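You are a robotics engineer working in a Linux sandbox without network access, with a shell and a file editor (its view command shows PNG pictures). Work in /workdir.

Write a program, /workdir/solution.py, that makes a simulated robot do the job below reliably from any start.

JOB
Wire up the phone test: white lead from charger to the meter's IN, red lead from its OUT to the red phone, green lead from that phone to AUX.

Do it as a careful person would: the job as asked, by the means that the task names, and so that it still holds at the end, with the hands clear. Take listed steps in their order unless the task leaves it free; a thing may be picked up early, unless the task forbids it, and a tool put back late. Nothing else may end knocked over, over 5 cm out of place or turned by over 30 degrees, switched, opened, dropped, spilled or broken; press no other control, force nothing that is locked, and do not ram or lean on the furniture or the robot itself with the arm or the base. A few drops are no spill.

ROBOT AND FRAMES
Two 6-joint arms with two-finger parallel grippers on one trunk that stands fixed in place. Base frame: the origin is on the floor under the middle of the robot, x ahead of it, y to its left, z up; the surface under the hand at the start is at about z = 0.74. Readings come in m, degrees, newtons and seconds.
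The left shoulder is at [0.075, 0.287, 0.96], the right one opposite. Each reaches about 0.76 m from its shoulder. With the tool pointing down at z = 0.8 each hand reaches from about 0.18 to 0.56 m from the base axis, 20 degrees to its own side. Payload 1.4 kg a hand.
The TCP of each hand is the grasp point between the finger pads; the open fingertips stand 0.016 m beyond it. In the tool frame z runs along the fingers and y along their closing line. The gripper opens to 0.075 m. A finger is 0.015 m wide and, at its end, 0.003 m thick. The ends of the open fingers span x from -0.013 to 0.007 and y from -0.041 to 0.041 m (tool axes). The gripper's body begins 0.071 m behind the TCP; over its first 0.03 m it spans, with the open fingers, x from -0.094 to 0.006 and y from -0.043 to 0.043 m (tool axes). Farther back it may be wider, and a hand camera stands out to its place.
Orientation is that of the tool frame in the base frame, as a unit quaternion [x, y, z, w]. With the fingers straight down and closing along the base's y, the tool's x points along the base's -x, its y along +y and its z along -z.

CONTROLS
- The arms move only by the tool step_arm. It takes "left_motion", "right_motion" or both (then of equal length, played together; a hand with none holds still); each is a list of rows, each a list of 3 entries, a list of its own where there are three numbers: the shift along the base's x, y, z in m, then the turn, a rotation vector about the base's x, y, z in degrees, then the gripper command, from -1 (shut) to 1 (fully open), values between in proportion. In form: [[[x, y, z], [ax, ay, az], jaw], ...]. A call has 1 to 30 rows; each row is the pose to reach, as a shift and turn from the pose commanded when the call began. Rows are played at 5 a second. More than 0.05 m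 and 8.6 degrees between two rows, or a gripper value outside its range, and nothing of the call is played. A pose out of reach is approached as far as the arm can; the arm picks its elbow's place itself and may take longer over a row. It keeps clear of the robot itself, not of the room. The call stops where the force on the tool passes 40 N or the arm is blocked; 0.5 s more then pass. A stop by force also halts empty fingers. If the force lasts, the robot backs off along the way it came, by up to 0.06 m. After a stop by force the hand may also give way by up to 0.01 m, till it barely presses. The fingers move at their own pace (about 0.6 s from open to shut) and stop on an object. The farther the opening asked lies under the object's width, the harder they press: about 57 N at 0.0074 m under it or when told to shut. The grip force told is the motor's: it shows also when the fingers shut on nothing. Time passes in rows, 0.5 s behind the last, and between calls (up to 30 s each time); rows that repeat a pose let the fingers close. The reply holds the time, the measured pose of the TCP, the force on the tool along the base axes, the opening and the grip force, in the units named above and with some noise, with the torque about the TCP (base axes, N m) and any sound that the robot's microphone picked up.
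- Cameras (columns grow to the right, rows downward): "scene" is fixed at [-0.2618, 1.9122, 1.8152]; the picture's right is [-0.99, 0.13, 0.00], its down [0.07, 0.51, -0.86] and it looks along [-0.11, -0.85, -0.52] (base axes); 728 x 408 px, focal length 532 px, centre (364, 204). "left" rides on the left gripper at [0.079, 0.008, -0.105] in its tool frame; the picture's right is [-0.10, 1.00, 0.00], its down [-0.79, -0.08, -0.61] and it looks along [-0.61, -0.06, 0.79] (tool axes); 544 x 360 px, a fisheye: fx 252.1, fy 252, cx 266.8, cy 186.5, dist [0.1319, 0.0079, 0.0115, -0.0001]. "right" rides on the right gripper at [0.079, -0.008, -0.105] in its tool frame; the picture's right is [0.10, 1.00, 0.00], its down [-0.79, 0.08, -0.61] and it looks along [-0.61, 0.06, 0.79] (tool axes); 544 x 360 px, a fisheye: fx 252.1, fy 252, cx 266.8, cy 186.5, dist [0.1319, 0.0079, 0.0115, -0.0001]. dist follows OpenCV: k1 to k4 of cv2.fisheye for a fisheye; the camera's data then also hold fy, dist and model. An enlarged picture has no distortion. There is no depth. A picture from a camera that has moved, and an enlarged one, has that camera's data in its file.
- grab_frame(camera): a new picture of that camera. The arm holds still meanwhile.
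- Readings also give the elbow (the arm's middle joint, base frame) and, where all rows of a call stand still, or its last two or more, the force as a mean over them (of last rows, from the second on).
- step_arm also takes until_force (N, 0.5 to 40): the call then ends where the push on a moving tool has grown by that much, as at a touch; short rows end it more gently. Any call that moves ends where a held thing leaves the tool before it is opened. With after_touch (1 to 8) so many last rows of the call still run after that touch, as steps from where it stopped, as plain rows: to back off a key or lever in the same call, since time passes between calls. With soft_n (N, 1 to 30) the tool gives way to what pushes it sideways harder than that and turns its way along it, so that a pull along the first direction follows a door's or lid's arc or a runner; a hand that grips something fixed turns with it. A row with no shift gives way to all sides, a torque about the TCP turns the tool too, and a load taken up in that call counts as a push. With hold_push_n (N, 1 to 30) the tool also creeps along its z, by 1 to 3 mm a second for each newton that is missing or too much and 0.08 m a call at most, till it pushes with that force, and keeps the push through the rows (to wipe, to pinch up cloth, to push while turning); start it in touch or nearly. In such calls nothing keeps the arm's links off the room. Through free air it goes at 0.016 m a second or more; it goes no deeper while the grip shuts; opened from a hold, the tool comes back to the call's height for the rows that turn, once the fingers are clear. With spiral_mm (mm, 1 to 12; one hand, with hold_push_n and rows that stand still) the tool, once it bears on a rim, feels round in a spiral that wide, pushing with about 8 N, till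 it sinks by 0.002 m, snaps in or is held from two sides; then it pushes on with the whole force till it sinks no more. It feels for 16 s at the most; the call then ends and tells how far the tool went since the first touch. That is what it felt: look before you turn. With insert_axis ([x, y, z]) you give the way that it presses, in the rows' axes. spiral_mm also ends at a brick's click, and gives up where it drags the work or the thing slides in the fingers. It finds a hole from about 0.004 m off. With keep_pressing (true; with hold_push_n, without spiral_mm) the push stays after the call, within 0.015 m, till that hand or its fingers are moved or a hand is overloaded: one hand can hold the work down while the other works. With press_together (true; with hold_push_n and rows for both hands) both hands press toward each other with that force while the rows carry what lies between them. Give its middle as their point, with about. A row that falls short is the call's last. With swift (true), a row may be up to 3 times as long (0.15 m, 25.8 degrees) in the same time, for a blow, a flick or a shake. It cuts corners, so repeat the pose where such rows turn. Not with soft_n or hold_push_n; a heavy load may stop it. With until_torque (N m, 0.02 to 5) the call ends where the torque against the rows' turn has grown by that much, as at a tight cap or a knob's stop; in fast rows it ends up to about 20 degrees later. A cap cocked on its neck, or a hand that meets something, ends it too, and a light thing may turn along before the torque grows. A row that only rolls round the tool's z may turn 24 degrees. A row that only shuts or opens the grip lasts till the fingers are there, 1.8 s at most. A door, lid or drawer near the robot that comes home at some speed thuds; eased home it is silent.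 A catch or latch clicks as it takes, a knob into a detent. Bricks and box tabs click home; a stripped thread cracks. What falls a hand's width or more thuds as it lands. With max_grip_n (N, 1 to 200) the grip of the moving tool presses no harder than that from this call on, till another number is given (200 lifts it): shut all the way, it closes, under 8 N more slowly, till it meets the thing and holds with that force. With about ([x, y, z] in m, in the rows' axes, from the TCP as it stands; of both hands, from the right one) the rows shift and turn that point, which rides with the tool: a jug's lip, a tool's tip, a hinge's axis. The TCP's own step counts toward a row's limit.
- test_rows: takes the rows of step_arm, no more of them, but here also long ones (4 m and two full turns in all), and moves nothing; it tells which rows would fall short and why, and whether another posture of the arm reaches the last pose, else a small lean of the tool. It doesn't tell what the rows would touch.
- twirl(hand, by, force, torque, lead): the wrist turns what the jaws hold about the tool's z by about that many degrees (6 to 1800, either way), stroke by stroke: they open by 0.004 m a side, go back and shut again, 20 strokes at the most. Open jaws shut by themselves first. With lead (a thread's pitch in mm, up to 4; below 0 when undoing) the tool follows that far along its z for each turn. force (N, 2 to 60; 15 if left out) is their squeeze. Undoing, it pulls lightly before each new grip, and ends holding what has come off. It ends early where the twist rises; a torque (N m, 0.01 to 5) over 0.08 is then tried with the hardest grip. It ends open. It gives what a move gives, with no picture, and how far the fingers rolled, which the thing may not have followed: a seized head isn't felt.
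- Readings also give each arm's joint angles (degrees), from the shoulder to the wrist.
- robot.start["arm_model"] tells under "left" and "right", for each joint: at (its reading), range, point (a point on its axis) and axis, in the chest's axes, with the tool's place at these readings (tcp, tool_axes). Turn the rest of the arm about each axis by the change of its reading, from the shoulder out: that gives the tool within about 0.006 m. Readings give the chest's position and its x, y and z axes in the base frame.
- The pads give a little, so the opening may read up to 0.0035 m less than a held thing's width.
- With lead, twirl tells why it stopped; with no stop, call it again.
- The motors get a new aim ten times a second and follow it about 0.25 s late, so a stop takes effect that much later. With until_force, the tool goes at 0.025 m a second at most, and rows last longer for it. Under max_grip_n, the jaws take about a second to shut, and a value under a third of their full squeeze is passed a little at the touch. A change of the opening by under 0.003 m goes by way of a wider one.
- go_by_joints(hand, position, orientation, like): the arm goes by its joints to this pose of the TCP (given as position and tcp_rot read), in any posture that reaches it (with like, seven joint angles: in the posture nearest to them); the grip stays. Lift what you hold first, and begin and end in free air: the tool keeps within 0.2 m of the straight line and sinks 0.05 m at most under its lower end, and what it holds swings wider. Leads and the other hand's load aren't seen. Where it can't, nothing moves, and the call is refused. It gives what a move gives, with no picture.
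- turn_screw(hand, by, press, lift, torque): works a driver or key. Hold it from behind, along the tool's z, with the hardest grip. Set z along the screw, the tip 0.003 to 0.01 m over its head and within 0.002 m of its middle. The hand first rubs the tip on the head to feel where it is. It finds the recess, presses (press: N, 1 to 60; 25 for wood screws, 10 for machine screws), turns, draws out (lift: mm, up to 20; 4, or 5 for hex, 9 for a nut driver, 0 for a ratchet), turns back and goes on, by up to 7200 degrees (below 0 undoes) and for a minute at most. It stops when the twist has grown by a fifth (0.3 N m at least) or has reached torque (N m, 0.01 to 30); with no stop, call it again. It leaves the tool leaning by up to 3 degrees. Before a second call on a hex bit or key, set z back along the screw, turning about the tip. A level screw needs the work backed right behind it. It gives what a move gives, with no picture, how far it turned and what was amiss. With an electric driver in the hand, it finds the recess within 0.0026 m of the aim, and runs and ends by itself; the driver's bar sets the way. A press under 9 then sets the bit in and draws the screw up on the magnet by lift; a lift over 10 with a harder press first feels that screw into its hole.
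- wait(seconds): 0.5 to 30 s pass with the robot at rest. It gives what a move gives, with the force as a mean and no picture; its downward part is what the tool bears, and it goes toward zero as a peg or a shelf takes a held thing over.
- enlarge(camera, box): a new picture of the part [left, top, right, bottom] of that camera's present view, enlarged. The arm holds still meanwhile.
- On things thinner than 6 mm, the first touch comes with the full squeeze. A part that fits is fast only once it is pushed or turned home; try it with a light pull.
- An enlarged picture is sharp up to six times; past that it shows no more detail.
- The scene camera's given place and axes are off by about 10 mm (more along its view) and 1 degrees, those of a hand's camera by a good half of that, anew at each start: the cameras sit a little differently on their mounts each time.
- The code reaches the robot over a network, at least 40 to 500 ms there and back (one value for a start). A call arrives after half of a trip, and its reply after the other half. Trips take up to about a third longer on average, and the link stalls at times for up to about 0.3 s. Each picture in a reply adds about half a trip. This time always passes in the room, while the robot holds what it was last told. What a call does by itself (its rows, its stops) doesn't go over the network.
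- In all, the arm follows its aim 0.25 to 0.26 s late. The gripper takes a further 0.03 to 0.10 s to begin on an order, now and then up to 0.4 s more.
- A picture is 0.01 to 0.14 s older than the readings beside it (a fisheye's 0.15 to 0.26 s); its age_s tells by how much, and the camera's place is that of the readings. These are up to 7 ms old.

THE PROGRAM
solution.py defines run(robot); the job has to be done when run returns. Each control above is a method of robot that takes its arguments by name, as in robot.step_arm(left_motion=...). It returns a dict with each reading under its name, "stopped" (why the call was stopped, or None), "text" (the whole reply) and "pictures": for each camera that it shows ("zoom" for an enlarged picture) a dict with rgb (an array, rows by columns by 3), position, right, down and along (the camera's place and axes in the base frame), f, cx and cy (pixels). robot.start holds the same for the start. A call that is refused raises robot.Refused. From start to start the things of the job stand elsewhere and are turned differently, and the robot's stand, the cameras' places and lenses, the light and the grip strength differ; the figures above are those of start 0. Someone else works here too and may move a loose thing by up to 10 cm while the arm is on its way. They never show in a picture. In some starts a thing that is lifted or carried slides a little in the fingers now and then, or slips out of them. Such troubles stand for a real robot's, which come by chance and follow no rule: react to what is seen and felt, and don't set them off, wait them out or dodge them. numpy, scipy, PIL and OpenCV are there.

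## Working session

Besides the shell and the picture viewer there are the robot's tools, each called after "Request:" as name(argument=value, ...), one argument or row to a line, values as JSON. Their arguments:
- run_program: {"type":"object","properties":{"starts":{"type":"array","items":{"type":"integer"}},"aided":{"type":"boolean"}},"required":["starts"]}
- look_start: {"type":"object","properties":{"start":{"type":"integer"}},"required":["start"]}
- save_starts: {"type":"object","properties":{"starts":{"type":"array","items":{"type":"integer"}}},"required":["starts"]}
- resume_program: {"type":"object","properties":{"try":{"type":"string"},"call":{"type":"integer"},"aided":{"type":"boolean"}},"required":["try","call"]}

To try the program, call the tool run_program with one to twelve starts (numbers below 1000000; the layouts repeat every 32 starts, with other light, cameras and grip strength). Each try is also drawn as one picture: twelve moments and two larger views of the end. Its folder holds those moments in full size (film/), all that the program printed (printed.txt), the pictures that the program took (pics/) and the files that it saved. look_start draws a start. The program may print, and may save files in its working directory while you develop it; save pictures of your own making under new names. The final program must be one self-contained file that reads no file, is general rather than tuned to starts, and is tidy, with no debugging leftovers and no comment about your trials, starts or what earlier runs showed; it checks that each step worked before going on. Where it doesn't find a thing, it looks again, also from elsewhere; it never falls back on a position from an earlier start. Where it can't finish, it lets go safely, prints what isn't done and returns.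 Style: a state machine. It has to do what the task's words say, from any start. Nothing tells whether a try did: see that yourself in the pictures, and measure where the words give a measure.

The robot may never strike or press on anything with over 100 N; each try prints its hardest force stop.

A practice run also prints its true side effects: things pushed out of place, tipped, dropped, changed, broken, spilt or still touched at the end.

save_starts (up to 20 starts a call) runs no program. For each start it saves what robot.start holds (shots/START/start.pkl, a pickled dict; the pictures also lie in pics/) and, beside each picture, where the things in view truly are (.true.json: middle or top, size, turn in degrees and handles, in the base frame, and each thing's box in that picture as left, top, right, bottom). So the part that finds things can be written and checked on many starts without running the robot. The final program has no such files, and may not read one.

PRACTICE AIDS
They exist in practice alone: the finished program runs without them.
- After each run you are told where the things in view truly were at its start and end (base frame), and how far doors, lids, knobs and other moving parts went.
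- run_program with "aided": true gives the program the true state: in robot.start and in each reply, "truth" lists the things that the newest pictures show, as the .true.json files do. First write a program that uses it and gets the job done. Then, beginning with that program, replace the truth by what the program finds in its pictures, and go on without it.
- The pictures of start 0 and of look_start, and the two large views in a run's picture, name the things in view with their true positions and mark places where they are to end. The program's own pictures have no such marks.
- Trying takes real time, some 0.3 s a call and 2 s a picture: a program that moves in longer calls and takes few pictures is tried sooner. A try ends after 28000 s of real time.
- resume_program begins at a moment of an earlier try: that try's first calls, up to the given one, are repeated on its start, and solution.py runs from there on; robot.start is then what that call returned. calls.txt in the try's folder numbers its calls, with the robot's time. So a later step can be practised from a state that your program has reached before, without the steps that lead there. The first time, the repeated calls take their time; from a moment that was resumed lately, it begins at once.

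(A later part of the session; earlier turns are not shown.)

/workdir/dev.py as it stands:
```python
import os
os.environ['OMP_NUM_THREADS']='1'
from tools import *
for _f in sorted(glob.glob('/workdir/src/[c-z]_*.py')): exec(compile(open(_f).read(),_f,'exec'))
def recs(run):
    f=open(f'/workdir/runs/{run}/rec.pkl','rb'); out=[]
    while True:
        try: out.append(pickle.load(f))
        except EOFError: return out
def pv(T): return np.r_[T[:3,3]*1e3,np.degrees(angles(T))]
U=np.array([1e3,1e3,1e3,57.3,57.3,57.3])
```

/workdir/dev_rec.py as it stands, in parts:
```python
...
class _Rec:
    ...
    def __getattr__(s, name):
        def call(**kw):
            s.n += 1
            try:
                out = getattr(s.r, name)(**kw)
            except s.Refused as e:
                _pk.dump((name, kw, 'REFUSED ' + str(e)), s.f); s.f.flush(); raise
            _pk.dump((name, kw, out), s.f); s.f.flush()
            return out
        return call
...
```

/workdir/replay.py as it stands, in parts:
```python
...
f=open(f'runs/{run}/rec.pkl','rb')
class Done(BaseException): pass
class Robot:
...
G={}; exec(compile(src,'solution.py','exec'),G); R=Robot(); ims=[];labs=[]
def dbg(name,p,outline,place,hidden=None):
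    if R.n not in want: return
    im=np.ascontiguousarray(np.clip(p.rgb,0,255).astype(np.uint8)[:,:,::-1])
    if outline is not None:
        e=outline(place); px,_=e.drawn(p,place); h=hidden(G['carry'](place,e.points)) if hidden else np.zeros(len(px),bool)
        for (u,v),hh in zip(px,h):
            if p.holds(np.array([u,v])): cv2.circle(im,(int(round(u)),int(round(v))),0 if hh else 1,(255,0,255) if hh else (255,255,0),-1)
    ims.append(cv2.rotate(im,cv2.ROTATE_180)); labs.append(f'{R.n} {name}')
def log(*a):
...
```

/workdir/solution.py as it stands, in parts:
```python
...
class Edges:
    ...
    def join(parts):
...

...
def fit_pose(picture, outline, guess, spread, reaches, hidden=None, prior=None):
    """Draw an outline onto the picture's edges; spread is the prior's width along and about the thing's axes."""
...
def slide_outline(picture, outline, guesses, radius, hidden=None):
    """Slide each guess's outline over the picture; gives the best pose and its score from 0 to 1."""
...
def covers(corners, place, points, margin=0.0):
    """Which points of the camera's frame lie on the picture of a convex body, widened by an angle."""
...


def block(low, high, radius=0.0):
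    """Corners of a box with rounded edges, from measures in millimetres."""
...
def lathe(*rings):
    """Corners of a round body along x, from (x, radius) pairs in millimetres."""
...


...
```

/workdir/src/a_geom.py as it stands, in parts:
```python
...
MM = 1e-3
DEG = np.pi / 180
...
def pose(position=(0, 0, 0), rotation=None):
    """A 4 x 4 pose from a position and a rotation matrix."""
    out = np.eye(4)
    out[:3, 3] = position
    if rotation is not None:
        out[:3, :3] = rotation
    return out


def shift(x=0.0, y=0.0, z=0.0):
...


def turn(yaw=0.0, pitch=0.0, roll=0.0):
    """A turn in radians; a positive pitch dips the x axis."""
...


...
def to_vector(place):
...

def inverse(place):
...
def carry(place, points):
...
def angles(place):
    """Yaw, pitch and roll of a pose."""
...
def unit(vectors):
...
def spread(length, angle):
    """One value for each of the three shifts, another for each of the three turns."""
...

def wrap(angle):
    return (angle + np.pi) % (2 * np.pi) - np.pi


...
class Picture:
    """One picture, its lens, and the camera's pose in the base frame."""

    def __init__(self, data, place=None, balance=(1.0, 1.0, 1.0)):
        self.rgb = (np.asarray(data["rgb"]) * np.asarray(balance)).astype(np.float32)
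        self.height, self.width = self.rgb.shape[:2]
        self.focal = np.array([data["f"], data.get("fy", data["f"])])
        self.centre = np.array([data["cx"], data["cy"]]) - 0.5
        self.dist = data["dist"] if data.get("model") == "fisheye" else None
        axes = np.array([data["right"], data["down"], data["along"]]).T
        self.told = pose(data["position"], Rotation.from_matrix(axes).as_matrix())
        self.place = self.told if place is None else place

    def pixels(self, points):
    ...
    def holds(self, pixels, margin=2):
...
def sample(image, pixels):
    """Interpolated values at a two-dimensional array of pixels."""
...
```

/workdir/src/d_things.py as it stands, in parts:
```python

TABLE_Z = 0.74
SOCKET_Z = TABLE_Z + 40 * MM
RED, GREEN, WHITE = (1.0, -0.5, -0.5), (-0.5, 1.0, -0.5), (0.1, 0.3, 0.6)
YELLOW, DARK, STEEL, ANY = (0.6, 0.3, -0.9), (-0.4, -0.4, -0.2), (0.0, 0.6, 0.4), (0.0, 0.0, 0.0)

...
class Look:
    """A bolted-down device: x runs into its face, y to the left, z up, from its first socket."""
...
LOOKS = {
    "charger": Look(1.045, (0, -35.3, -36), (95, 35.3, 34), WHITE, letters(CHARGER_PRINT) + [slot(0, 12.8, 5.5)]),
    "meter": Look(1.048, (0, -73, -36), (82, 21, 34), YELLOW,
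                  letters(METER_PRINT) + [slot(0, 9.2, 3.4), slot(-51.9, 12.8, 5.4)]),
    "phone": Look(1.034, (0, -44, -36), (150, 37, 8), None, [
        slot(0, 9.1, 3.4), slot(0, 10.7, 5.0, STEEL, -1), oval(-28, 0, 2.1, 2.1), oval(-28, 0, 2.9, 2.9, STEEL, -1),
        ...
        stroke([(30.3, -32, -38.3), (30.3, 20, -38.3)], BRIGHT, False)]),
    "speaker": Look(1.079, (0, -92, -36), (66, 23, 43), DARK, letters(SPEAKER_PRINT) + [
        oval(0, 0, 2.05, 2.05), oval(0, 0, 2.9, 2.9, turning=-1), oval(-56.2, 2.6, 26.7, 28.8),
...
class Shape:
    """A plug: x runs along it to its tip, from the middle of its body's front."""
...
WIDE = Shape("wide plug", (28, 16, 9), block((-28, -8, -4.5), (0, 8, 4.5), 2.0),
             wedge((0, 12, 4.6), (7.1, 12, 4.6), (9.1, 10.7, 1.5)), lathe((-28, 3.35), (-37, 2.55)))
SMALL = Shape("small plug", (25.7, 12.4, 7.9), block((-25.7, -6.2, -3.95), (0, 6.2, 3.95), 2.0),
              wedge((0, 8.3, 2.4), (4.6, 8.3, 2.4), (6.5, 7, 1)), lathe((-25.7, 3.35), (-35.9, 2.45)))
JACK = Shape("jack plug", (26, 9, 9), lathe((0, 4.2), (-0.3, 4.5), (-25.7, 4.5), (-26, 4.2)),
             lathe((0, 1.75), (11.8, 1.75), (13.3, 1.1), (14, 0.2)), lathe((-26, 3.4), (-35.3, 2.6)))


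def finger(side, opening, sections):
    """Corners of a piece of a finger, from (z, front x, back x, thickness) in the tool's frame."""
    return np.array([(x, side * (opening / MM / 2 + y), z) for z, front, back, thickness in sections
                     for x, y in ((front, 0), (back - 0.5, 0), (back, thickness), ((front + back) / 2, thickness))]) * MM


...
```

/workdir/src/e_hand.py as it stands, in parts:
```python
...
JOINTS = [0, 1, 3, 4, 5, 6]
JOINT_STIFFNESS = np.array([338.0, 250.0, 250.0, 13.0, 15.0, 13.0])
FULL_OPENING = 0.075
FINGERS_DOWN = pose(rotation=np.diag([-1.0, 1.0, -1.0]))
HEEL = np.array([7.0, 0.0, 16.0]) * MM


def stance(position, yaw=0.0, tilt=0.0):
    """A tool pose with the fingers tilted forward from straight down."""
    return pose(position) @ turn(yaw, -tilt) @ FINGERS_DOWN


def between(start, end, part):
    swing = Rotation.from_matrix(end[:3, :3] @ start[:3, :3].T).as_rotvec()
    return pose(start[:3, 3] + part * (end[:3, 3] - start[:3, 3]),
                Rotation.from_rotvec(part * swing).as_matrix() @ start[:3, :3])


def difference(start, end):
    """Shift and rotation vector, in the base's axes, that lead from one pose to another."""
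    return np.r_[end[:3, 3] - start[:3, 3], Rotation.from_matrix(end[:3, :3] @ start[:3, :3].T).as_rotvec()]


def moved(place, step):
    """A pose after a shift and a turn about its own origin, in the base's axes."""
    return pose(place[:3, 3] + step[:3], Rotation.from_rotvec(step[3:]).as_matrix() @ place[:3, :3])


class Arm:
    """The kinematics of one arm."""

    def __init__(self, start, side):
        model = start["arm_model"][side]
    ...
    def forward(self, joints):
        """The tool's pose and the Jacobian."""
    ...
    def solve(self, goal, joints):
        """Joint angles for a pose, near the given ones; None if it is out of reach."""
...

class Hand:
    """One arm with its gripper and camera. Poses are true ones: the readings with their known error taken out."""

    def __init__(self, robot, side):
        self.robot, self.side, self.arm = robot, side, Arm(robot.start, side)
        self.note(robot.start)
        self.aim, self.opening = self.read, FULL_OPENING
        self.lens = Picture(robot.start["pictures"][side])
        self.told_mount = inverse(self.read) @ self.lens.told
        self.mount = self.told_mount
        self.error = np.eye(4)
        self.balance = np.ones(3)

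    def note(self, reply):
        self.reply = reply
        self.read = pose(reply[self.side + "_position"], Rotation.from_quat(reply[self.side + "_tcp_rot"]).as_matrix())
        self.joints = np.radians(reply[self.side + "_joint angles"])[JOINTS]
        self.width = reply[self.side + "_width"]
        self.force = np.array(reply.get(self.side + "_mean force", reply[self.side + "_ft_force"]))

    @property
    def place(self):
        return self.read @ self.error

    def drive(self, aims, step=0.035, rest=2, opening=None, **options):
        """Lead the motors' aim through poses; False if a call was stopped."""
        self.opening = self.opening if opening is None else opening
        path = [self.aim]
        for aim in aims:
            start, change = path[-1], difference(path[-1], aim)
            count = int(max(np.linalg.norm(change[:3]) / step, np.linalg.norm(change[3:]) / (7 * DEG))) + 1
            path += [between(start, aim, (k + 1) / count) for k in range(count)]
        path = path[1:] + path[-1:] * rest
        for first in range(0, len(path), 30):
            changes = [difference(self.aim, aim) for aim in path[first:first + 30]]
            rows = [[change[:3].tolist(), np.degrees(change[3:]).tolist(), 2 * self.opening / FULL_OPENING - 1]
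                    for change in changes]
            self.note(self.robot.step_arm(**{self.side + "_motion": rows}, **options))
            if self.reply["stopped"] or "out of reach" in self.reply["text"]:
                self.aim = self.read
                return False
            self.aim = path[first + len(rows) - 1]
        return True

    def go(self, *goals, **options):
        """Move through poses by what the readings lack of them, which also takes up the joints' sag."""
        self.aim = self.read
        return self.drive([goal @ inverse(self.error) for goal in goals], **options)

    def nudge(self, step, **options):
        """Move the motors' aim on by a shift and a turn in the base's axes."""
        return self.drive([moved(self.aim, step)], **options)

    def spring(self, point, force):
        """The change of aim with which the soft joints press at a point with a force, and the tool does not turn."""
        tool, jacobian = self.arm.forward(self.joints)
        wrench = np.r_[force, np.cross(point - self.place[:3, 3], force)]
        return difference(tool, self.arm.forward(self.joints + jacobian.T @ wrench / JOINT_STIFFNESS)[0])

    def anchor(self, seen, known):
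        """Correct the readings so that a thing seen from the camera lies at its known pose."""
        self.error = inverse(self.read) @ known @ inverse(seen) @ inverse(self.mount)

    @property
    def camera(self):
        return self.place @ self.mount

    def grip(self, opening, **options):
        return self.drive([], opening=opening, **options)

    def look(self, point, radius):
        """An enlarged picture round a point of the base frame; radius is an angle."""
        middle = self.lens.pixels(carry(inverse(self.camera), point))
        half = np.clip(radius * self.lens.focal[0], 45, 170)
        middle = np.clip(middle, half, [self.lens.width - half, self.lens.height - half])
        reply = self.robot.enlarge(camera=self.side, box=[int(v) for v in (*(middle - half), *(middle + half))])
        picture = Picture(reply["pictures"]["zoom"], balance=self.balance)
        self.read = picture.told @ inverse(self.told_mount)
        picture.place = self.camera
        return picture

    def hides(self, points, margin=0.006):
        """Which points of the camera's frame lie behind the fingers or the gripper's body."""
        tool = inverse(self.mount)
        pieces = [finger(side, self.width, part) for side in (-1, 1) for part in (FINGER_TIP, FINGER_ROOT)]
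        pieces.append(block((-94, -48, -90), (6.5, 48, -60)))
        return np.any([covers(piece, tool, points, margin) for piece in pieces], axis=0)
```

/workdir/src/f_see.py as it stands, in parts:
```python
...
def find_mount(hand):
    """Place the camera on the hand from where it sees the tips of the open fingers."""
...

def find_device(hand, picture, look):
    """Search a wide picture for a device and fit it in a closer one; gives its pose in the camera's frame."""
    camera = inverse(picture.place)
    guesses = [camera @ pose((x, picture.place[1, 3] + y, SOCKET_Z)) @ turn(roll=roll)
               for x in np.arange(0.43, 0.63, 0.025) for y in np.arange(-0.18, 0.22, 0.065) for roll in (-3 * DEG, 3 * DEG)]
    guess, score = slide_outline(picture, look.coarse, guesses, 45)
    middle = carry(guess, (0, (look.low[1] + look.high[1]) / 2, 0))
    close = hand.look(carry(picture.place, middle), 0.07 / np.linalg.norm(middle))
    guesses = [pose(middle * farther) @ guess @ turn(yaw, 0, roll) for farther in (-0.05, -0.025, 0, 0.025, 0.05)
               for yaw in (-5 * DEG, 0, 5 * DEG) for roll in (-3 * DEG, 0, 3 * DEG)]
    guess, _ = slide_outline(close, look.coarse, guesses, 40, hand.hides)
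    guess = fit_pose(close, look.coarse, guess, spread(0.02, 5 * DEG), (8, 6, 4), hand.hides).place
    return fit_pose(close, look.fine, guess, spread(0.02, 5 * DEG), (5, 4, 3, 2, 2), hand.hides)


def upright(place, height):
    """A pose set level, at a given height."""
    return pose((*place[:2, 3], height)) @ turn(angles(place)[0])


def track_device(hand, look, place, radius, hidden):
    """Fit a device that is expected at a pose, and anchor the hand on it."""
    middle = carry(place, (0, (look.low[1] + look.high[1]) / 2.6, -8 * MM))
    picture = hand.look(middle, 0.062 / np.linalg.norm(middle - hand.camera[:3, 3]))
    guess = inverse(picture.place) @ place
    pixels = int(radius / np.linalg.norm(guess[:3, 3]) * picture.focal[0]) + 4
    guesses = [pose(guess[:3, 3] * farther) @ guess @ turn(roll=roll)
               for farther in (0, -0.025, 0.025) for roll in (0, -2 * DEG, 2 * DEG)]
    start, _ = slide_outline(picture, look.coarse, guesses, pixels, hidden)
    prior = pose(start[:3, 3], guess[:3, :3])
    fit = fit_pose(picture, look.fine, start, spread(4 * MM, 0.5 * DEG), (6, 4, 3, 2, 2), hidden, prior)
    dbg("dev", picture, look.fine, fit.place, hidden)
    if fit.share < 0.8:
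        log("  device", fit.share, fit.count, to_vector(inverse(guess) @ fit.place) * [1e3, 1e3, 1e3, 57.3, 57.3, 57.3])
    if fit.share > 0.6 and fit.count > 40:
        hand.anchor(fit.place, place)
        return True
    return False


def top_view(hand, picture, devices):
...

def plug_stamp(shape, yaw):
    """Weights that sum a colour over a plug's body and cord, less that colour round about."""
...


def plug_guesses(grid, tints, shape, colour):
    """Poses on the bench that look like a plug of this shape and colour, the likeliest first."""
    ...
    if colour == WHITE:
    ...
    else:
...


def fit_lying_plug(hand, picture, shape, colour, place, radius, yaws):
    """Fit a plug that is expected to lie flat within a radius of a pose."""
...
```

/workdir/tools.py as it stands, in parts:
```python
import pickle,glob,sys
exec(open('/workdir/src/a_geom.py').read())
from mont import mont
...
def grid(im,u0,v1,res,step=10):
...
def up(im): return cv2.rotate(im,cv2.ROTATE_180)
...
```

View /workdir/view/a.png

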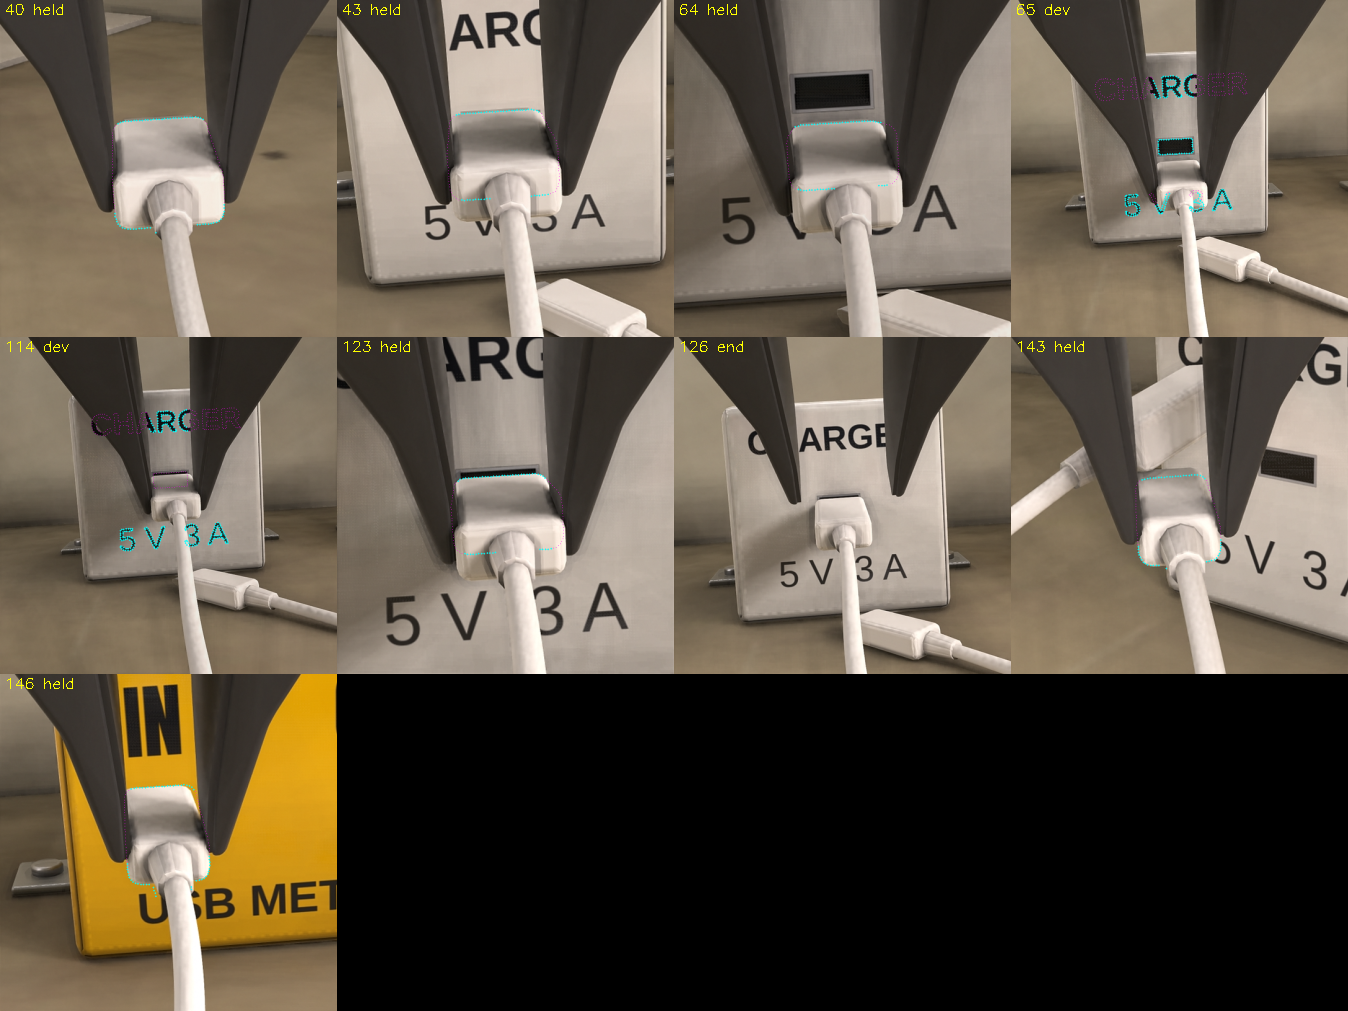

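```bash
cd /workdir && cp -r src src_old1 && python - <<'E'
import re
# ---- a_geom: no white balance
s=open('src/a_geom.py').read()
s=s.replace("def __init__(self, data, place=None, balance=(1.0, 1.0, 1.0)):","def __init__(self, data):")
s=s.replace('''(np.asarray(data["rgb"]) * np.asarray(balance)).astype(np.float32)''','''np.asarray(data["rgb"], np.float32)''')
s=s.replace("        self.place = self.told if place is None else place\n","        self.place = self.told\n")
s=s.replace('''def wrap(angle):
    return (angle + np.pi) % (2 * np.pi) - np.pi
''','''def upright(place, height):
    """A pose set level, at a given height."""
    return pose((*place[:2, 3], height)) @ turn(angles(place)[0])
''')
open('src/a_geom.py','w').write(s)
s=open('src/d_things.py').read()
s=s.replace("Look(1.079,","Look(1.052,")
s=s.replace('''JACK = Shape("jack plug", (26, 9, 9), lathe((0, 4.2), (-0.3, 4.5), (-25.7, 4.5), (-26, 4.2)),''','''JACK = Shape("jack plug", (25.6, 8.8, 8.8), lathe((0, 4.1), (-0.3, 4.38), (-25.3, 4.38), (-25.6, 4.1)),''')
s=s.replace("lathe((-26, 3.4), (-35.3, 2.6)))","lathe((-25.6, 3.3), (-34.7, 2.55)))")
s=s[:s.index("def finger(")]+'''CORD_WIDTH = 4 * MM


class Link:
    """A plug and the socket where it belongs; offset is that socket's y on its device."""

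    def __init__(self, lead, colour, shape, device, offset, socket):
        self.colour, self.shape, self.device, self.offset = colour, shape, device, offset * MM
        self.name = f"the {lead} lead's {shape.name} in {socket}"

    def outline(self, place):
        return self.shape.outline(place, self.colour)


LINKS = [Link("white", WHITE, WIDE, "charger", 0, "the charger"),
         Link("white", WHITE, SMALL, "meter", 0, "the meter's IN"),
         Link("red", RED, WIDE, "meter", -54.4, "the meter's OUT"),
         Link("red", RED, SMALL, "phone", 0, "the red phone"),
         Link("green", GREEN, JACK, "phone", -28.95, "the red phone"),
         Link("green", GREEN, JACK, "speaker", 0, "AUX")]


class Bench:
    """The devices as far as they are found, and the plugs that sit in them."""

    def __init__(self):
        self.devices, self.plugged = {}, []

    def socket(self, link):
        return self.devices[link.device] @ shift(y=link.offset)

    def front(self, y):
        """The x of the row of faces at a given y."""
        places = sorted((place[1, 3], place[0, 3]) for place in self.devices.values())
        return np.interp(y, *zip(*places))

    def bodies(self):
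        """Corners of the convex things that stand over the bench."""
        return ([carry(place, LOOKS[name].corners) for name, place in self.devices.items()]
                + [carry(self.socket(link), part) for link in self.plugged for part in (link.shape.body, link.shape.sleeve)])

    def clear(self, points, margin):
        """Whether points keep off the devices, the plugs in them and the robot's own deck."""
        boxes = [(place, LOOKS[name].low, LOOKS[name].high) for name, place in self.devices.items()]
        boxes += [(self.socket(link), np.array([-40, -6, -40]) * MM, np.array([0, 6, 4]) * MM) for link in self.plugged]
        boxes.append((np.eye(4), np.array([-1.0, -1.0, 0.0]), np.array([DECK_X, 1.0, DECK_Z])))
        for place, low, high in boxes:
            local = carry(inverse(place), points)
            if np.all((local > low - margin) & (local < high + margin), axis=1).any():
                return False
        return True
'''
s=s.replace("SOCKET_Z = TABLE_Z + 40 * MM\n","SOCKET_Z = TABLE_Z + 40 * MM\nDECK_X, DECK_Z = 0.165, 0.88\n")
s=s.replace("(-34.7, 2.55)))\n\n\nCORD","(-34.7, 2.55)))\nCORD")
s=s.replace("\n\nTABLE_Z = 0.74","\n\n# ---------------------------------------------------------------- the things of the job\n\nTABLE_Z = 0.74")
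open('src/d_things.py','w').write(s)

s=open('src/e_hand.py').read()
s=s.replace('''HEEL = np.array([7.0, 0.0, 16.0]) * MM
''','''HEEL = np.array([7.0, 0.0, 16.0]) * MM
FINGER_TIP = ((16, -3.9, 7, 2.7), (14, -5.6, 7, 3.2), (-9, -25.5, 6.5, 7.4))
FINGER_ROOT = ((-9, -25.5, 6.5, 7.4), (-40, -63, 6.5, 22), (-62, -90, 6.5, 28))
PALM = block((-94, -48, -90), (6.5, 48, -60))
CAMERA_CASE = block((58, -30, -147), (118, 30, -87), 29)


class Setback(Exception):
    """A step did not go as it should."""


def finger(side, opening, sections):
    """Corners of a piece of a finger, from (z, front x, back x, thickness) in the tool's frame."""
    return np.array([(x, side * (opening / MM / 2 + y), z) for z, front, back, thickness in sections
                     for x, y in ((front, 0), (back - 0.5, 0), (back, thickness), ((front + back) / 2, thickness))]) * MM


def gripper(opening):
    """The convex pieces of the gripper."""
    return [finger(side, opening, part) for side in (-1, 1) for part in (FINGER_TIP, FINGER_ROOT)] + [PALM]


def hand_points(opening):
    """Points all over the gripper and its camera, in the tool's frame."""
    parts = np.linspace(0, 0.5, 6)[:, None, None, None]
    clouds = [(piece + parts * (piece[:, None] - piece)).reshape(-1, 3) for piece in gripper(opening)]
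    return np.concatenate(clouds + [CAMERA_CASE])
''')
a=s.index("class Hand:")
s=s[:a]+'''class Hand:
    """One arm with its gripper and camera. Poses are true ones: the readings with their known error taken out."""

    def __init__(self, robot, side):
        self.robot, self.side, self.arm = robot, side, Arm(robot.start, side)
        self.sign = 1 if side == "left" else -1
        self.heard = ""
        self.note(robot.start)
        self.aim, self.opening = self.read, FULL_OPENING
        self.lens = Picture(robot.start["pictures"][side])
        self.mount = self.told_mount = inverse(self.read) @ self.lens.told
        self.error = np.eye(4)

    def note(self, reply):
        self.read = pose(reply[self.side + "_position"], Rotation.from_quat(reply[self.side + "_tcp_rot"]).as_matrix())
        self.joints = np.radians(reply[self.side + "_joint angles"])[JOINTS]
        self.width = reply[self.side + "_width"]
        self.force = np.array(reply.get(self.side + "_mean force", reply[self.side + "_ft_force"]))
        self.heard += str(reply.get("heard", ""))

    @property
    def place(self):
        return self.read @ self.error

    @property
    def camera(self):
        return self.place @ self.mount

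    def reaches(self, *goals):
        """Whether the arm can go through these poses."""
        joints = self.joints
        for goal in goals:
            joints = self.arm.solve(goal @ inverse(self.error), joints)
            if joints is None:
                return False
        return True

    def drive(self, aims, step=0.03, rest=2, opening=None):
        """Lead the motors' aim through poses, by rows no longer than step."""
        self.opening = self.opening if opening is None else opening
        path = [self.aim]
        for aim in aims:
            start, change = path[-1], difference(path[-1], aim)
            count = int(max(np.linalg.norm(change[:3]) / step, np.linalg.norm(change[3:]) / (7 * DEG))) + 1
            path += [between(start, aim, (k + 1) / count) for k in range(count)]
        path = path[1:] + path[-1:] * rest
        for first in range(0, len(path), 30):
            changes = [difference(self.aim, aim) for aim in path[first:first + 30]]
            rows = [[change[:3].tolist(), np.degrees(change[3:]).tolist(), 2 * self.opening / FULL_OPENING - 1]
                    for change in changes]
            reply = self.robot.step_arm(**{self.side + "_motion": rows})
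            self.note(reply)
            if reply["stopped"] or "out of reach" in reply["text"]:
                self.aim = self.read
                raise Setback(reply["stopped"] or "a pose is out of reach")
            self.aim = path[first + len(rows) - 1]

    def go(self, *goals, **options):
        """Move through poses by what the readings lack of them, which also takes up the joints' sag."""
        self.aim = self.read
        self.drive([goal @ inverse(self.error) for goal in goals], **options)

    def nudge(self, step, rest=1):
        """Move the motors' aim on by a shift and a turn in the base's axes."""
        self.drive([moved(self.aim, step)], rest=rest)

    def grip(self, opening):
        self.drive([], rest=4, opening=opening)

    def spring(self, point, force):
        """The change of aim with which the soft joints press at a point with a force, and the tool does not turn."""
        tool, jacobian = self.arm.forward(self.joints)
        wrench = np.r_[force, np.cross(point - self.place[:3, 3], force)]
        return difference(tool, self.arm.forward(self.joints + jacobian.T @ wrench / JOINT_STIFFNESS)[0])

    def anchor(self, seen, known):
        """Correct the readings so that a thing seen from the camera lies at its known pose."""
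        self.error = inverse(self.read) @ known @ inverse(seen) @ inverse(self.mount)

    def look(self, point, radius):
        """An enlarged picture round a point of the base frame; radius is an angle."""
        middle = self.lens.pixels(carry(inverse(self.camera), point))
        half = np.clip(radius * self.lens.focal[0], 45, 170)
        middle = np.clip(middle, half, [self.lens.width - half, self.lens.height - half])
        reply = self.robot.enlarge(camera=self.side, box=[int(v) for v in (*(middle - half), *(middle + half))])
        self.heard += str(reply.get("heard", ""))
        picture = Picture(reply["pictures"]["zoom"])
        self.read = picture.told @ inverse(self.told_mount)
        picture.place = self.camera
        return picture

    def hides(self, points, margin=0.006):
        """Which points of the camera's frame lie behind the fingers or the gripper's body."""
        return np.any([covers(piece, inverse(self.mount), points, margin) for piece in gripper(self.width)], axis=0)
'''
open('src/e_hand.py','w').write(s)

s=open('src/f_see.py').read()
s=s[:s.index("def find_device")]+'''def find_device(hand, picture, look):
    """Search a wide picture for a device and fit it in a closer one; gives its pose in the camera's frame, or None."""
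    camera = inverse(picture.place)
    guesses = [camera @ pose((x, picture.place[1, 3] + y, SOCKET_Z)) @ turn(roll=roll)
               for x in np.arange(0.43, 0.63, 0.025) for y in np.arange(-0.13, 0.17, 0.065) for roll in (-3 * DEG, 3 * DEG)]
    guess, score = slide_outline(picture, look.coarse, guesses, 45)
    log("  wide", score, pv(picture.place @ guess))
    if score < 0.3:
        return None
    middle = carry(guess, (0, (look.low[1] + look.high[1]) / 2, 0))
    close = hand.look(carry(picture.place, middle), 0.07 / np.linalg.norm(middle))
    guesses = [pose(middle * farther) @ guess @ turn(yaw, 0, roll) for farther in (-0.05, -0.025, 0, 0.025, 0.05)
               for yaw in (-5 * DEG, 0, 5 * DEG) for roll in (-3 * DEG, 0, 3 * DEG)]
    guess, _ = slide_outline(close, look.coarse, guesses, 40, hand.hides)
    guess = fit_pose(close, look.coarse, guess, spread(0.02, 5 * DEG), (8, 6, 4), hand.hides).place
    fit = fit_pose(close, look.fine, guess, spread(0.02, 5 * DEG), (5, 4, 3, 2, 2), hand.hides)
    dbg("find", close, look.fine, fit.place, hand.hides)
    log("  close", fit.share, fit.count, pv(picture.place @ fit.place))
    return fit.place if fit.share > 0.8 and fit.count > 150 else None


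def track_device(hand, look, place, radius, hidden):
    """Fit a device that is expected within a radius of a pose, and anchor the hand on it; gives the picture, or None."""
    middle = carry(place, (0, (look.low[1] + look.high[1]) / 2.6, -8 * MM))
    picture = hand.look(middle, 0.062 / np.linalg.norm(middle - hand.camera[:3, 3]))
    guess = inverse(picture.place) @ place
    pixels = int(radius / np.linalg.norm(guess[:3, 3]) * picture.focal[0]) + 4
    guesses = [pose(guess[:3, 3] * farther) @ guess @ turn(roll=roll)
               for farther in (0, -0.025, 0.025, -0.05, 0.05) for roll in (0, -2 * DEG, 2 * DEG)]
    start, _ = slide_outline(picture, look.coarse, guesses, pixels, hidden)
    prior = pose(start[:3, 3], guess[:3, :3])
    fit = fit_pose(picture, look.fine, start, spread(4 * MM, 0.5 * DEG), (6, 4, 3, 2, 2), hidden, prior)
    dbg("dev", picture, look.fine, fit.place, hidden)
    log("  device", fit.share, fit.count, pv(inverse(guess) @ fit.place))
    if fit.share < 0.6 or fit.count < 40:
        return None
    hand.anchor(fit.place, place)
    picture.place = hand.camera
    return picture


class TopView:
    """The bench as seen from straight above, a pixel a millimetre: how much each spot has each lead's colour."""

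    def __init__(self, hand, picture, middle, radius, bodies):
        xs, ys = (np.arange(value - radius, value + radius, MM) for value in middle[:2])
        self.grid = np.dstack([*np.meshgrid(xs, ys, indexing="ij"), np.full((len(xs), len(ys)), TABLE_Z + 4 * MM)])
        camera = inverse(picture.place)
        points = carry(camera, self.grid)
        pixels, few = picture.pixels(points), points[::2, ::2].reshape(-1, 3)
        covered = np.any([hand.hides(few)] + [covers(body, camera, few, 0.002) for body in bodies], axis=0)
        covered = covered.reshape(points[::2, ::2].shape[:2]).repeat(2, axis=0).repeat(2, axis=1)
        seen = picture.holds(pixels) & ~covered[:len(xs), :len(ys)]
        colours = sample(picture.rgb, pixels)
        usual = np.median(colours[seen], axis=0) + 1 if seen.any() else np.ones(3)
        colours[~seen] = usual
        bare = cv2.medianBlur(np.clip(colours * 110 / usual, 0, 255).astype(np.uint8), 71) * usual / 110
        red, green, blue = np.moveaxis(np.log((colours + 8) / (bare + 8)).astype(np.float32), 2, 0)
        fields = {WHITE: np.minimum((blue - 0.15) / 0.25, (blue - red + 0.05) / 0.1),
                  RED: (red - green - 0.15) / 0.3, GREEN: (green - red - 0.15) / 0.3}
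        self.fields = {colour: np.clip(field, 0, 1) * seen for colour, field in fields.items()}

    def at(self, points, colours):
        """The strongest of these colours at each point."""
        pixels = (points - self.grid[0, 0])[None, :, 1::-1] / MM
        return np.max([sample(self.fields[colour], pixels)[0] for colour in colours], axis=0)

    def littered(self, place, along, across, colours):
        """Square millimetres of these colours in a rectangle of a pose's frame."""
        spots = [(x, y, 0) for x in np.arange(*along, MM) for y in np.arange(*across, MM)]
        return np.sum(self.at(carry(place, spots), colours) > 0.5)

    def plugs(self, link):
        """Poses that look like a link's plug, the likeliest first."""
        shape, yaws = link.shape, np.arange(-180, 180, 10) * DEG
        scores = np.array([cv2.filter2D(self.fields[link.colour], -1, plug_stamp(shape, yaw), borderType=cv2.BORDER_CONSTANT)
                           for yaw in yaws])
        best, guesses = scores.max(axis=0), []
        while len(guesses) < 4 and best.max() > 0.5:
            cell = np.unravel_index(best.argmax(), best.shape)
            yaw = yaws[scores[:, cell[0], cell[1]].argmax()]
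            log("  guess", float(best.max()), self.grid[cell] * 1e3, yaw / DEG)
            guesses.append(pose((*self.grid[cell][:2], TABLE_Z + shape.height / 2)) @ turn(yaw) @ shift(shape.length / 2))
            best[np.linalg.norm(self.grid - self.grid[cell], axis=2) < 20 * MM] = 0
        return guesses

    def cord(self, link, plug):
        """Poses along the cord that leaves a plug, 5 mm apart."""
        place, places = plug @ shift(-link.shape.length - 10 * MM), []
        ahead = np.array([(-x, y, 0) for x in range(3, 14) for y in (-1, 0, 1)]) * MM
        bends = np.arange(-25, 26, 2.5) * DEG
        for _ in range(20):
            scores = [self.at(carry(place @ turn(bend), ahead), [link.colour]).mean() - 0.2 * abs(bend) for bend in bends]
            if max(scores) < 0.25:
                break
            place = place @ turn(bends[np.argmax(scores)]) @ shift(-5 * MM)
            places.append(place)
        return places


'''+s[s.index("def plug_stamp"):s.index("def plug_guesses")]+'''def fit_lying_plug(hand, picture, link, place, radius, yaws):
    """Fit a plug that is expected to lie flat within a radius of a pose; gives its pose in the base frame."""
    guess, back = inverse(picture.place) @ place, shift(-link.shape.length / 2)
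    guesses = [pose(guess[:3, 3] * farther) @ guess @ back @ turn(yaw * DEG) @ inverse(back)
               for farther in (0, -0.05, 0.05) for yaw in yaws]
    scale = picture.focal[0] / np.linalg.norm(guess[:3, 3])
    start, _ = slide_outline(picture, link.outline, guesses, int(radius * scale), hand.hides)
    reaches = np.maximum(np.array([1.2, 0.9, 0.6, 0.4, 0.3, 0.3]) * MM * scale, 2)
    fit = fit_pose(picture, link.outline, start, [0.01] * 3 + [1 * DEG, 1 * DEG, 10 * DEG], reaches, hand.hides)
    dbg("plug", picture, link.outline, fit.place, hand.hides)
    fit.place = picture.place @ fit.place
    log("  plug", fit.share, fit.count, pv(fit.place))
    return fit


def fit_held_plug(hand, link, held):
    """Fit the plug between the fingers; gives its pose in the hand."""
    def hidden(points):
        return hand.hides(points, 0.003)

    picture = hand.look(carry(hand.place @ held, (-0.6 * link.shape.length, 0, 0)), 0.1)
    back = shift(-0.7 * link.shape.length)
    guesses = [inverse(hand.mount) @ held @ back @ turn(pitch=pitch * DEG) @ inverse(back)
               for pitch in (0, -4, 4, -8, 8, -14, 14)]
    start, _ = slide_outline(picture, link.outline, guesses, 40, hidden)
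    fit = fit_pose(picture, link.outline, start, [4 * MM, 2 * MM, 2 * MM, 1 * DEG, 5 * DEG, 1 * DEG], (10, 7, 5, 3, 3), hidden)
    dbg("held", picture, link.outline, fit.place, hidden)
    fit.place = hand.mount @ fit.place
    return fit


def sits_in(hand, picture, link, socket):
    """Whether a picture shows a plug home in its socket."""
    def outline(place):
        return link.shape.outline(place, ANY)

    guess = inverse(picture.place) @ socket
    fit = fit_pose(picture, outline, guess, [3 * MM, 0.3 * MM, 0.3 * MM, 1 * DEG, 1 * DEG, 1 * DEG], (5, 4, 3, 2), hand.hides)
    dbg("seat", picture, outline, fit.place, hand.hides)
    log("  seat", fit.share, fit.count, pv(inverse(guess) @ fit.place))
    return fit.share > 0.5
'''
open('src/f_see.py','w').write(s)
E
cat > src/g_job.py <<'E'


# ---------------------------------------------------------------- ways to take hold

WORKING_TILTS = (33, 40, 29)
CARRY_Z = TABLE_Z + 0.07


class Grip:
    """A way to hold a lead: the tool's pose in the plug's frame, with the fingers' heels on the bench."""

    def __init__(self, spot, tilt, width, slack, final):
        self.spot, self.width, self.opening, self.final = spot, width, width + slack * MM, final
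        self.tool = spot @ shift(-6 * MM) @ stance((0, 0, 0), 0, tilt * DEG) @ pose(-HEEL)

    def has_room(self, view, plug):
        """Whether the bench is bare where the fingers come down and close."""
        near, far = self.width / 2 + 2 * MM, self.opening / 2 + 4 * MM
        litter = [view.littered(plug @ self.spot, (-9 * MM, 7 * MM), across, view.fields) for across in ((near, far), (-far, -near))]
        return max(litter) < 6

    def fits(self, width):
        return -3 * MM < width - self.width < 0


def grips(shape, cord):
    """The grips that serve to plug in, then those that only serve to lay the plug elsewhere."""
    body = shift(10 * MM - shape.length, 0, -shape.height / 2)
    for slack in (15, 9):
        for tilt in WORKING_TILTS:
            yield Grip(body, tilt, shape.width, slack, True)
    for spot, width in [(body, shape.width)] + [(place @ shift(z=-shape.height / 2), CORD_WIDTH) for place in cord]:
        for yaw in (0, np.pi):
            for tilt in (15, 2, 33, 41):
                yield Grip(spot @ turn(yaw), tilt, width, 12, False)


# ---------------------------------------------------------------- the state machine

ROUNDS = 10
PUSHES = (4, 8, 12, 15, 18, 21, 24, 27, 30)
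AIM_OFFSETS = np.array([(0, 0, 0), (0, 0, 0), (0, 0, 0.9), (0, 0, -0.9), (0, 0.9, 0), (0, -0.9, 0)]) * MM


class Job:
    """Each state is a method that does one step, checks it, and returns the next state."""

    def __init__(self, robot):
        self.robot, self.bench = robot, Bench()
        self.hands = [Hand(robot, side) for side in ("left", "right")]
        self.hand = self.hands[1]
        self.link = self.plug = self.grip = self.held = self.wide = self.close = None
        self.rounds = self.pushes = self.inspections = 0
        self.by_cord = False

    def run(self):
        state = self.calibrate
        while state is not None:
            log(state.__name__.upper())
            try:
                state = state()
            except (Setback, self.robot.Refused) as setback:
                log("SETBACK", setback)
                state = self.recover

    # ------------------------------------------------------------ states

    def calibrate(self):
        """Find where each camera truly sits on its hand."""
        for hand in self.hands:
            self.use(hand)
            for x, y in ((0.31, 0.17), (0.29, 0.08), (0.33, 0.26)):
                hand.go(stance((x, hand.sign * y, 0.89)), rest=3)
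                if find_mount(hand):
                    break
            log(" mount", pv(inverse(hand.told_mount) @ hand.mount))
        return self.survey

    def survey(self):
        """Go along the bench till all devices are found; known ones tie each view to the others."""
        devices = self.bench.devices
        for z, y in [(0.91, y) for y in (-0.17, 0.01, 0.19, -0.35, 0.37)] + [(0.89, y) for y in np.arange(-0.45, 0.5, 0.09)]:
            hand = self.use(self.nearer_hand(y))
            hand.go(stance((0.35, y, z), 0, 35 * DEG), rest=3)
            wide = hand.look((0.51, y, SOCKET_Z), 0.6)
            known = sorted((abs(place[1, 3] - y), name) for name, place in devices.items())
            for name in [name for gap, name in known[:1] if gap < 0.19] + [name for name in LOOKS if name not in devices]:
                log(" device", name)
                seen = find_device(hand, wide, LOOKS[name])
                if seen is not None:
                    hand.anchor(seen, devices.setdefault(name, upright(hand.camera @ seen, SOCKET_Z)))
                    wide.place = hand.camera
            if len(devices) == len(LOOKS):
                log(" devices", *[pv(devices[name])[:4] for name in LOOKS])
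                return self.choose
        print("Not found:", ", ".join(name for name in LOOKS if name not in devices))
        return self.finish

    def choose(self):
        """Take up the first connection that is still open."""
        waiting = [link for link in LINKS if link not in self.bench.plugged]
        if not waiting:
            return self.inspect
        self.link, self.rounds, self.by_cord = waiting[0], 0, False
        self.plug = self.socket @ shift(-0.1)
        self.use(self.nearer_hand(self.socket[1, 3]))
        log("LINK", self.link.name)
        return self.seek

    def seek(self):
        """Look for the plug on the bench, first round where it should be, then farther off."""
        self.rounds += 1
        if self.rounds > ROUNDS:
            return self.finish
        hand, link = self.hand, self.link
        for x, aside, tilt in ((0.31, 0, 6), (0.36, -0.07, 10), (0.29, 0.1, 0), (0.29, -0.2, 0), (0.37, 0.05, 10), (0.33, 0.24, 6)):
            view = stance((x, np.clip(self.plug[1, 3] + aside, -0.45, 0.45), 0.9), 0, tilt * DEG)
            if view[1, 3] * hand.sign < -0.2 or not hand.reaches(view):
                continue
            hand.go(view, rest=3, opening=FULL_OPENING)
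            picture = hand.look(carry(hand.camera, (0, 0, 1)), 0.7)
            self.wide = TopView(hand, picture, (0.4, view[1, 3]), 0.22, self.bench.bodies())
            for guess in self.wide.plugs(link):
                middle = carry(guess, (-link.shape.length - 0.015, 0, 0))
                picture = hand.look(middle, 0.26)
                fit = fit_lying_plug(hand, picture, link, guess, 6 * MM, (0, -8, 8, 180))
                if fit.share > 0.7 and fit.count > 25 and abs(fit.place[2, 3] - guess[2, 3]) < 0.022:
                    self.plug = upright(fit.place, guess[2, 3])
                    ray = unit(fit.place[:3, 3] - picture.place[:3, 3])
                    picture.place = pose(self.plug[:3, 3] - fit.place[:3, 3]) @ picture.place
                    self.close = TopView(hand, picture, middle, 0.09, self.bench.bodies() + [carry(self.plug, link.shape.body)])
                    return self.plan
        self.use(self.other_hand)
        return self.seek

    def plan(self):
        """Choose the first grip that has room on the bench and that the arm can take."""
        hand = self.hand
        cord = [inverse(self.plug) @ place for place in self.close.cord(self.link, self.plug)]
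        dbg("top", self.close, [self.plug @ place for place in cord], self.plug)
        for careful in (True, False):
            for grip in grips(self.link.shape, cord):
                goal = self.plug @ grip.tool
                if careful and ((self.by_cord and grip.width > CORD_WIDTH) or not grip.has_room(self.close, self.plug)):
                    continue
                if grip.final and hand is not self.nearer_hand(self.socket[1, 3]):
                    continue
                if self.bench.clear(carry(goal, hand_points(grip.opening)), 7 * MM) and hand.reaches(shift(z=0.08) @ goal, goal):
                    self.grip, self.by_cord = grip, False
                    log(" grip", careful, grip.final, grip.opening * 1e3, pv(grip.spot), pv(grip.tool)[4])
                    return self.approach
        self.use(self.other_hand)
        return self.seek

    def approach(self):
        """Come down on the plug in stages, and see at each where it lies."""
        hand, link, grip = self.hand, self.link, self.grip
        hand.go(*(shift(z=z) @ self.plug @ grip.tool for z in (0.09, 0.045)), opening=grip.opening + 0.02, rest=3)
        if not self.spot_plug(0.02):
            return self.withdraw
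        hand.go(shift(z=0.014) @ self.plug @ grip.tool, opening=grip.opening, step=0.01, rest=3)
        if not self.spot_plug(0.006) and grip.width > CORD_WIDTH:
            return self.withdraw
        return self.descend

    def descend(self):
        """Lower the fingers till they rest on the bench."""
        hand, goal = self.hand, self.plug @ self.grip.tool
        for _ in range(24):
            miss = difference(hand.place, goal)
            aside, height = np.linalg.norm(miss[:2]), -miss[2]
            step = 0.6 * miss
            step[2] = -np.clip(0.4 * height, 0.8 * MM, 3 * MM) if aside < 1.5 * MM or height < 7 * MM or height > 13 * MM else 0
            hand.nudge(step, rest=2)
            log("  down", difference(goal, hand.place)[:3] * 1e3, hand.force)
            if hand.force[2] > (5.5 if height < 6 * MM else 9) or height < -4 * MM:
                break
        log(" TABLE", self.link.shape.name, difference(goal, hand.place)[:3] * 1e3, hand.force)
        if hand.place[2, 3] - goal[2, 3] > 4.5 * MM:
            self.by_cord = True
            return self.withdraw
        return self.grasp

    def grasp(self):
        """Shut the fingers, and lift what they hold clear of the devices."""
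        hand, grip = self.hand, self.grip
        hand.grip(0)
        log(" width", hand.width * 1e3)
        if not grip.fits(hand.width):
            self.by_cord = hand.width > CORD_WIDTH
            hand.grip(grip.opening)
            return self.withdraw
        self.held = inverse(grip.tool)
        back = np.clip(self.plug[0, 3] + 0.065 - self.bench.front(self.plug[1, 3]), 0, 0.15)
        back = min(back, max(0, hand.camera[0, 3] - DECK_X - 0.045))
        lift = CARRY_Z - TABLE_Z if grip.final else 0.035
        hand.go(*(pose(step) @ hand.place for step in ((0, 0, 0.01), (-back, 0, 0.014), (-back, 0, lift))), step=0.012)
        self.pushes = 0
        return self.measure if grip.final else self.lay_down

    def lay_down(self):
        """Lay the plug on a bare spot before the devices, pointing at them."""
        hand, y = self.hand, self.plug[1, 3]
        others = [colour for colour in self.wide.fields if colour != self.link.colour]
        spots = [pose((self.bench.front(y) - gap, aside, self.plug[2, 3])) for gap in (0.07, 0.085, 0.1)
                 for aside in np.clip(y, self.socket[1, 3] - 0.14, self.socket[1, 3] + 0.14) + np.arange(-0.08, 0.085, 0.01)]

        def cost(spot):
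            way = np.linalg.norm(spot[:2, 3] - self.plug[:2, 3])
            return self.wide.littered(spot, (-0.05, 0.015), (-0.028, 0.028), others) * 0.5 * MM + abs(way - 0.04) + (spot[0, 3] < 0.38)

        for spot in sorted(spots, key=cost)[:12]:
            for part in (0, 0.35, 0.7, 1):
                place = spot @ turn(part * angles(self.plug)[0])
                goal = shift(z=3 * MM) @ place @ inverse(self.held)
                above = pose(place[:3, 0] * 0.015 + (0, 0, 0.035)) @ goal
                if self.bench.clear(carry(goal, hand_points(self.grip.opening)), 7 * MM) and hand.reaches(above, goal):
                    log(" lay", pv(place))
                    hand.go(above, step=0.02, rest=1)
                    hand.go(goal, step=0.006)
                    self.plug = place
                    hand.grip(self.grip.opening)
                    self.rise()
                    self.use(self.nearer_hand(self.socket[1, 3]))
                    return self.seek
        hand.go(shift(z=self.plug[2, 3] + 3 * MM - (hand.place @ self.held)[2, 3]) @ hand.place, step=0.008)
        hand.grip(self.grip.opening)
        return self.withdraw

    def measure(self):
        """Bring the plug before its socket and see, against the bare bench, how it sits in the fingers."""
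        hand = self.hand
        for aside in (0, 0.025, -0.025):
            place = self.socket @ shift(-0.095, aside, CARRY_Z - SOCKET_Z) @ turn(pitch=22 * DEG)
            hand.go(place @ inverse(self.held), step=0.02, rest=3)
            self.check_hold()
            fit = fit_held_plug(hand, self.link, self.held)
            slid = to_vector(self.grip.tool @ fit.place)
            log(" held", fit.share, fit.count, pv(self.grip.tool @ fit.place), hand.width * 1e3)
            if fit.share > 0.75 and fit.count > 20:
                self.held = fit.place
                seated = carry(self.socket @ inverse(self.held), hand_points(hand.width))
                return self.align if self.bench.clear(seated, 0) and abs(slid[4]) < 12 * DEG else self.lay_down
        return self.lay_down

    def align(self):
        """Bring the plug's tip to the socket along the camera's line of sight, where depth errors do no harm."""
        hand = self.hand
        for depth, radius in ((-0.045, 0.025), (-0.016, 0.008)):
            hand.go(self.poised(depth), step=0.015, rest=3)
            self.sight(radius)
        for depth in (-8 * MM, -4 * MM):
            for _ in range(4):
                self.creep(depth)
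                self.sight(3 * MM)
                log(" aligned", np.array(self.miss()) * 1e3, pv(self.tip))
                if self.miss()[1] < (1.0 if depth < -5 * MM else 0.5) * MM:
                    break
        self.check_hold()
        self.creep(1.5 * MM)
        log(" touch", pv(self.tip), hand.force)
        return self.push

    def push(self):
        """Push harder and harder till the plug snaps home; if it does not, draw it back for another try."""
        hand, axis = self.hand, self.socket[:3, 0]
        base, start = hand.aim, hand.read[:3, 3]

        def press(force):
            lead = np.clip((hand.read[:3, 3] - start) @ axis, 0, 0.03)
            spring = hand.spring((self.socket @ self.tip)[:3, 3], axis * force)
            hand.drive([moved(pose(axis * lead) @ base, spring)], step=0.004)
            log("  press", force, lead * 1e3, pv(self.tip), hand.force, hand.heard)

        hand.heard = ""
        for force in PUSHES:
            press(force + 1)
            if force == 12:
                self.sight(5 * MM)
                log(" at12", pv(self.tip))
            if "snap" in hand.heard:
                break
        for eased in (force / 2, 0, -3, 0):
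            press(eased)
        self.sight(8 * MM)
        self.check_hold()
        log(" PUSHED", self.link.name, force, hand.heard, pv(self.tip), self.link.shape.reach * 1e3)
        if "snap" in hand.heard and self.tip[0, 3] > self.link.shape.reach - 5 * MM:
            return self.release
        for force in (-4, -8, -12, -16):
            if self.tip[0, 3] > -3 * MM:
                press(force)
        hand.go(self.poised(-0.04), step=0.008)
        self.pushes += 1
        return self.measure if self.pushes < len(AIM_OFFSETS) else self.lay_down

    def release(self):
        """Let go of the seated plug and draw the fingers off it."""
        hand = self.hand
        hand.grip(self.link.shape.width + 9 * MM)
        self.bench.plugged.append(self.link)
        hand.go(pose((-0.008, 0, 0.02)) @ hand.place, step=0.008, rest=0)
        self.rise()
        return self.choose

    def withdraw(self):
        self.rise()
        return self.seek

    def recover(self):
        """After a setback: put down what the fingers hold, rise, and begin the step anew."""
        hand = self.hand
        moves = [lambda: hand.go(pose((-0.012, 0, 0.006)) @ hand.place, step=0.006)]
        if hand.opening == 0 and hand.width > CORD_WIDTH:
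            moves.append(lambda: hand.go(pose((min(hand.place[0, 3], 0.37), hand.place[1, 3], TABLE_Z + 0.028), hand.place[:3, :3]), step=0.01))
        for move in moves + [lambda: hand.grip(max(hand.opening, 0.025)), self.rise]:
            try:
                move()
            except (Setback, self.robot.Refused):
                pass
        if self.link is None:
            self.rounds += 1
            return self.calibrate if self.rounds < 3 else self.finish
        return self.choose if self.link in self.bench.plugged else self.seek

    def inspect(self):
        """Look at every socket once more; a plug that has come out is done again."""
        self.inspections += 1
        if self.inspections > 2:
            return self.finish
        for name, place in sorted(self.bench.devices.items(), key=lambda item: item[1][1, 3]):
            hand = self.use(self.nearer_hand(place[1, 3]))
            hand.go(stance(carry(place, (-0.12, -0.02, 0.11)), 0, 28 * DEG), rest=3, opening=FULL_OPENING)
            picture = track_device(hand, LOOKS[name], place, 0.025, self.hidden)
            for link in LINKS:
                if link.device == name and picture is not None and not sits_in(hand, picture, link, self.bench.socket(link)):
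                    log(" OUT", link.name)
        return self.finish if len(self.bench.plugged) == len(LINKS) else self.choose

    def finish(self):
        for hand in self.hands:
            try:
                self.park(hand)
            except (Setback, self.robot.Refused):
                print(f"The {hand.side} hand could not be parked.")
        undone = [link.name for link in LINKS if link not in self.bench.plugged]
        print("Not done: " + "; ".join(undone) if undone else "All three leads are plugged in.")

    # ------------------------------------------------------------ helpers

    @property
    def socket(self):
        return self.bench.socket(self.link)

    @property
    def tip(self):
        """The held plug's tip in the socket's frame."""
        return inverse(self.socket) @ self.hand.place @ self.held @ shift(self.link.shape.reach)

    @property
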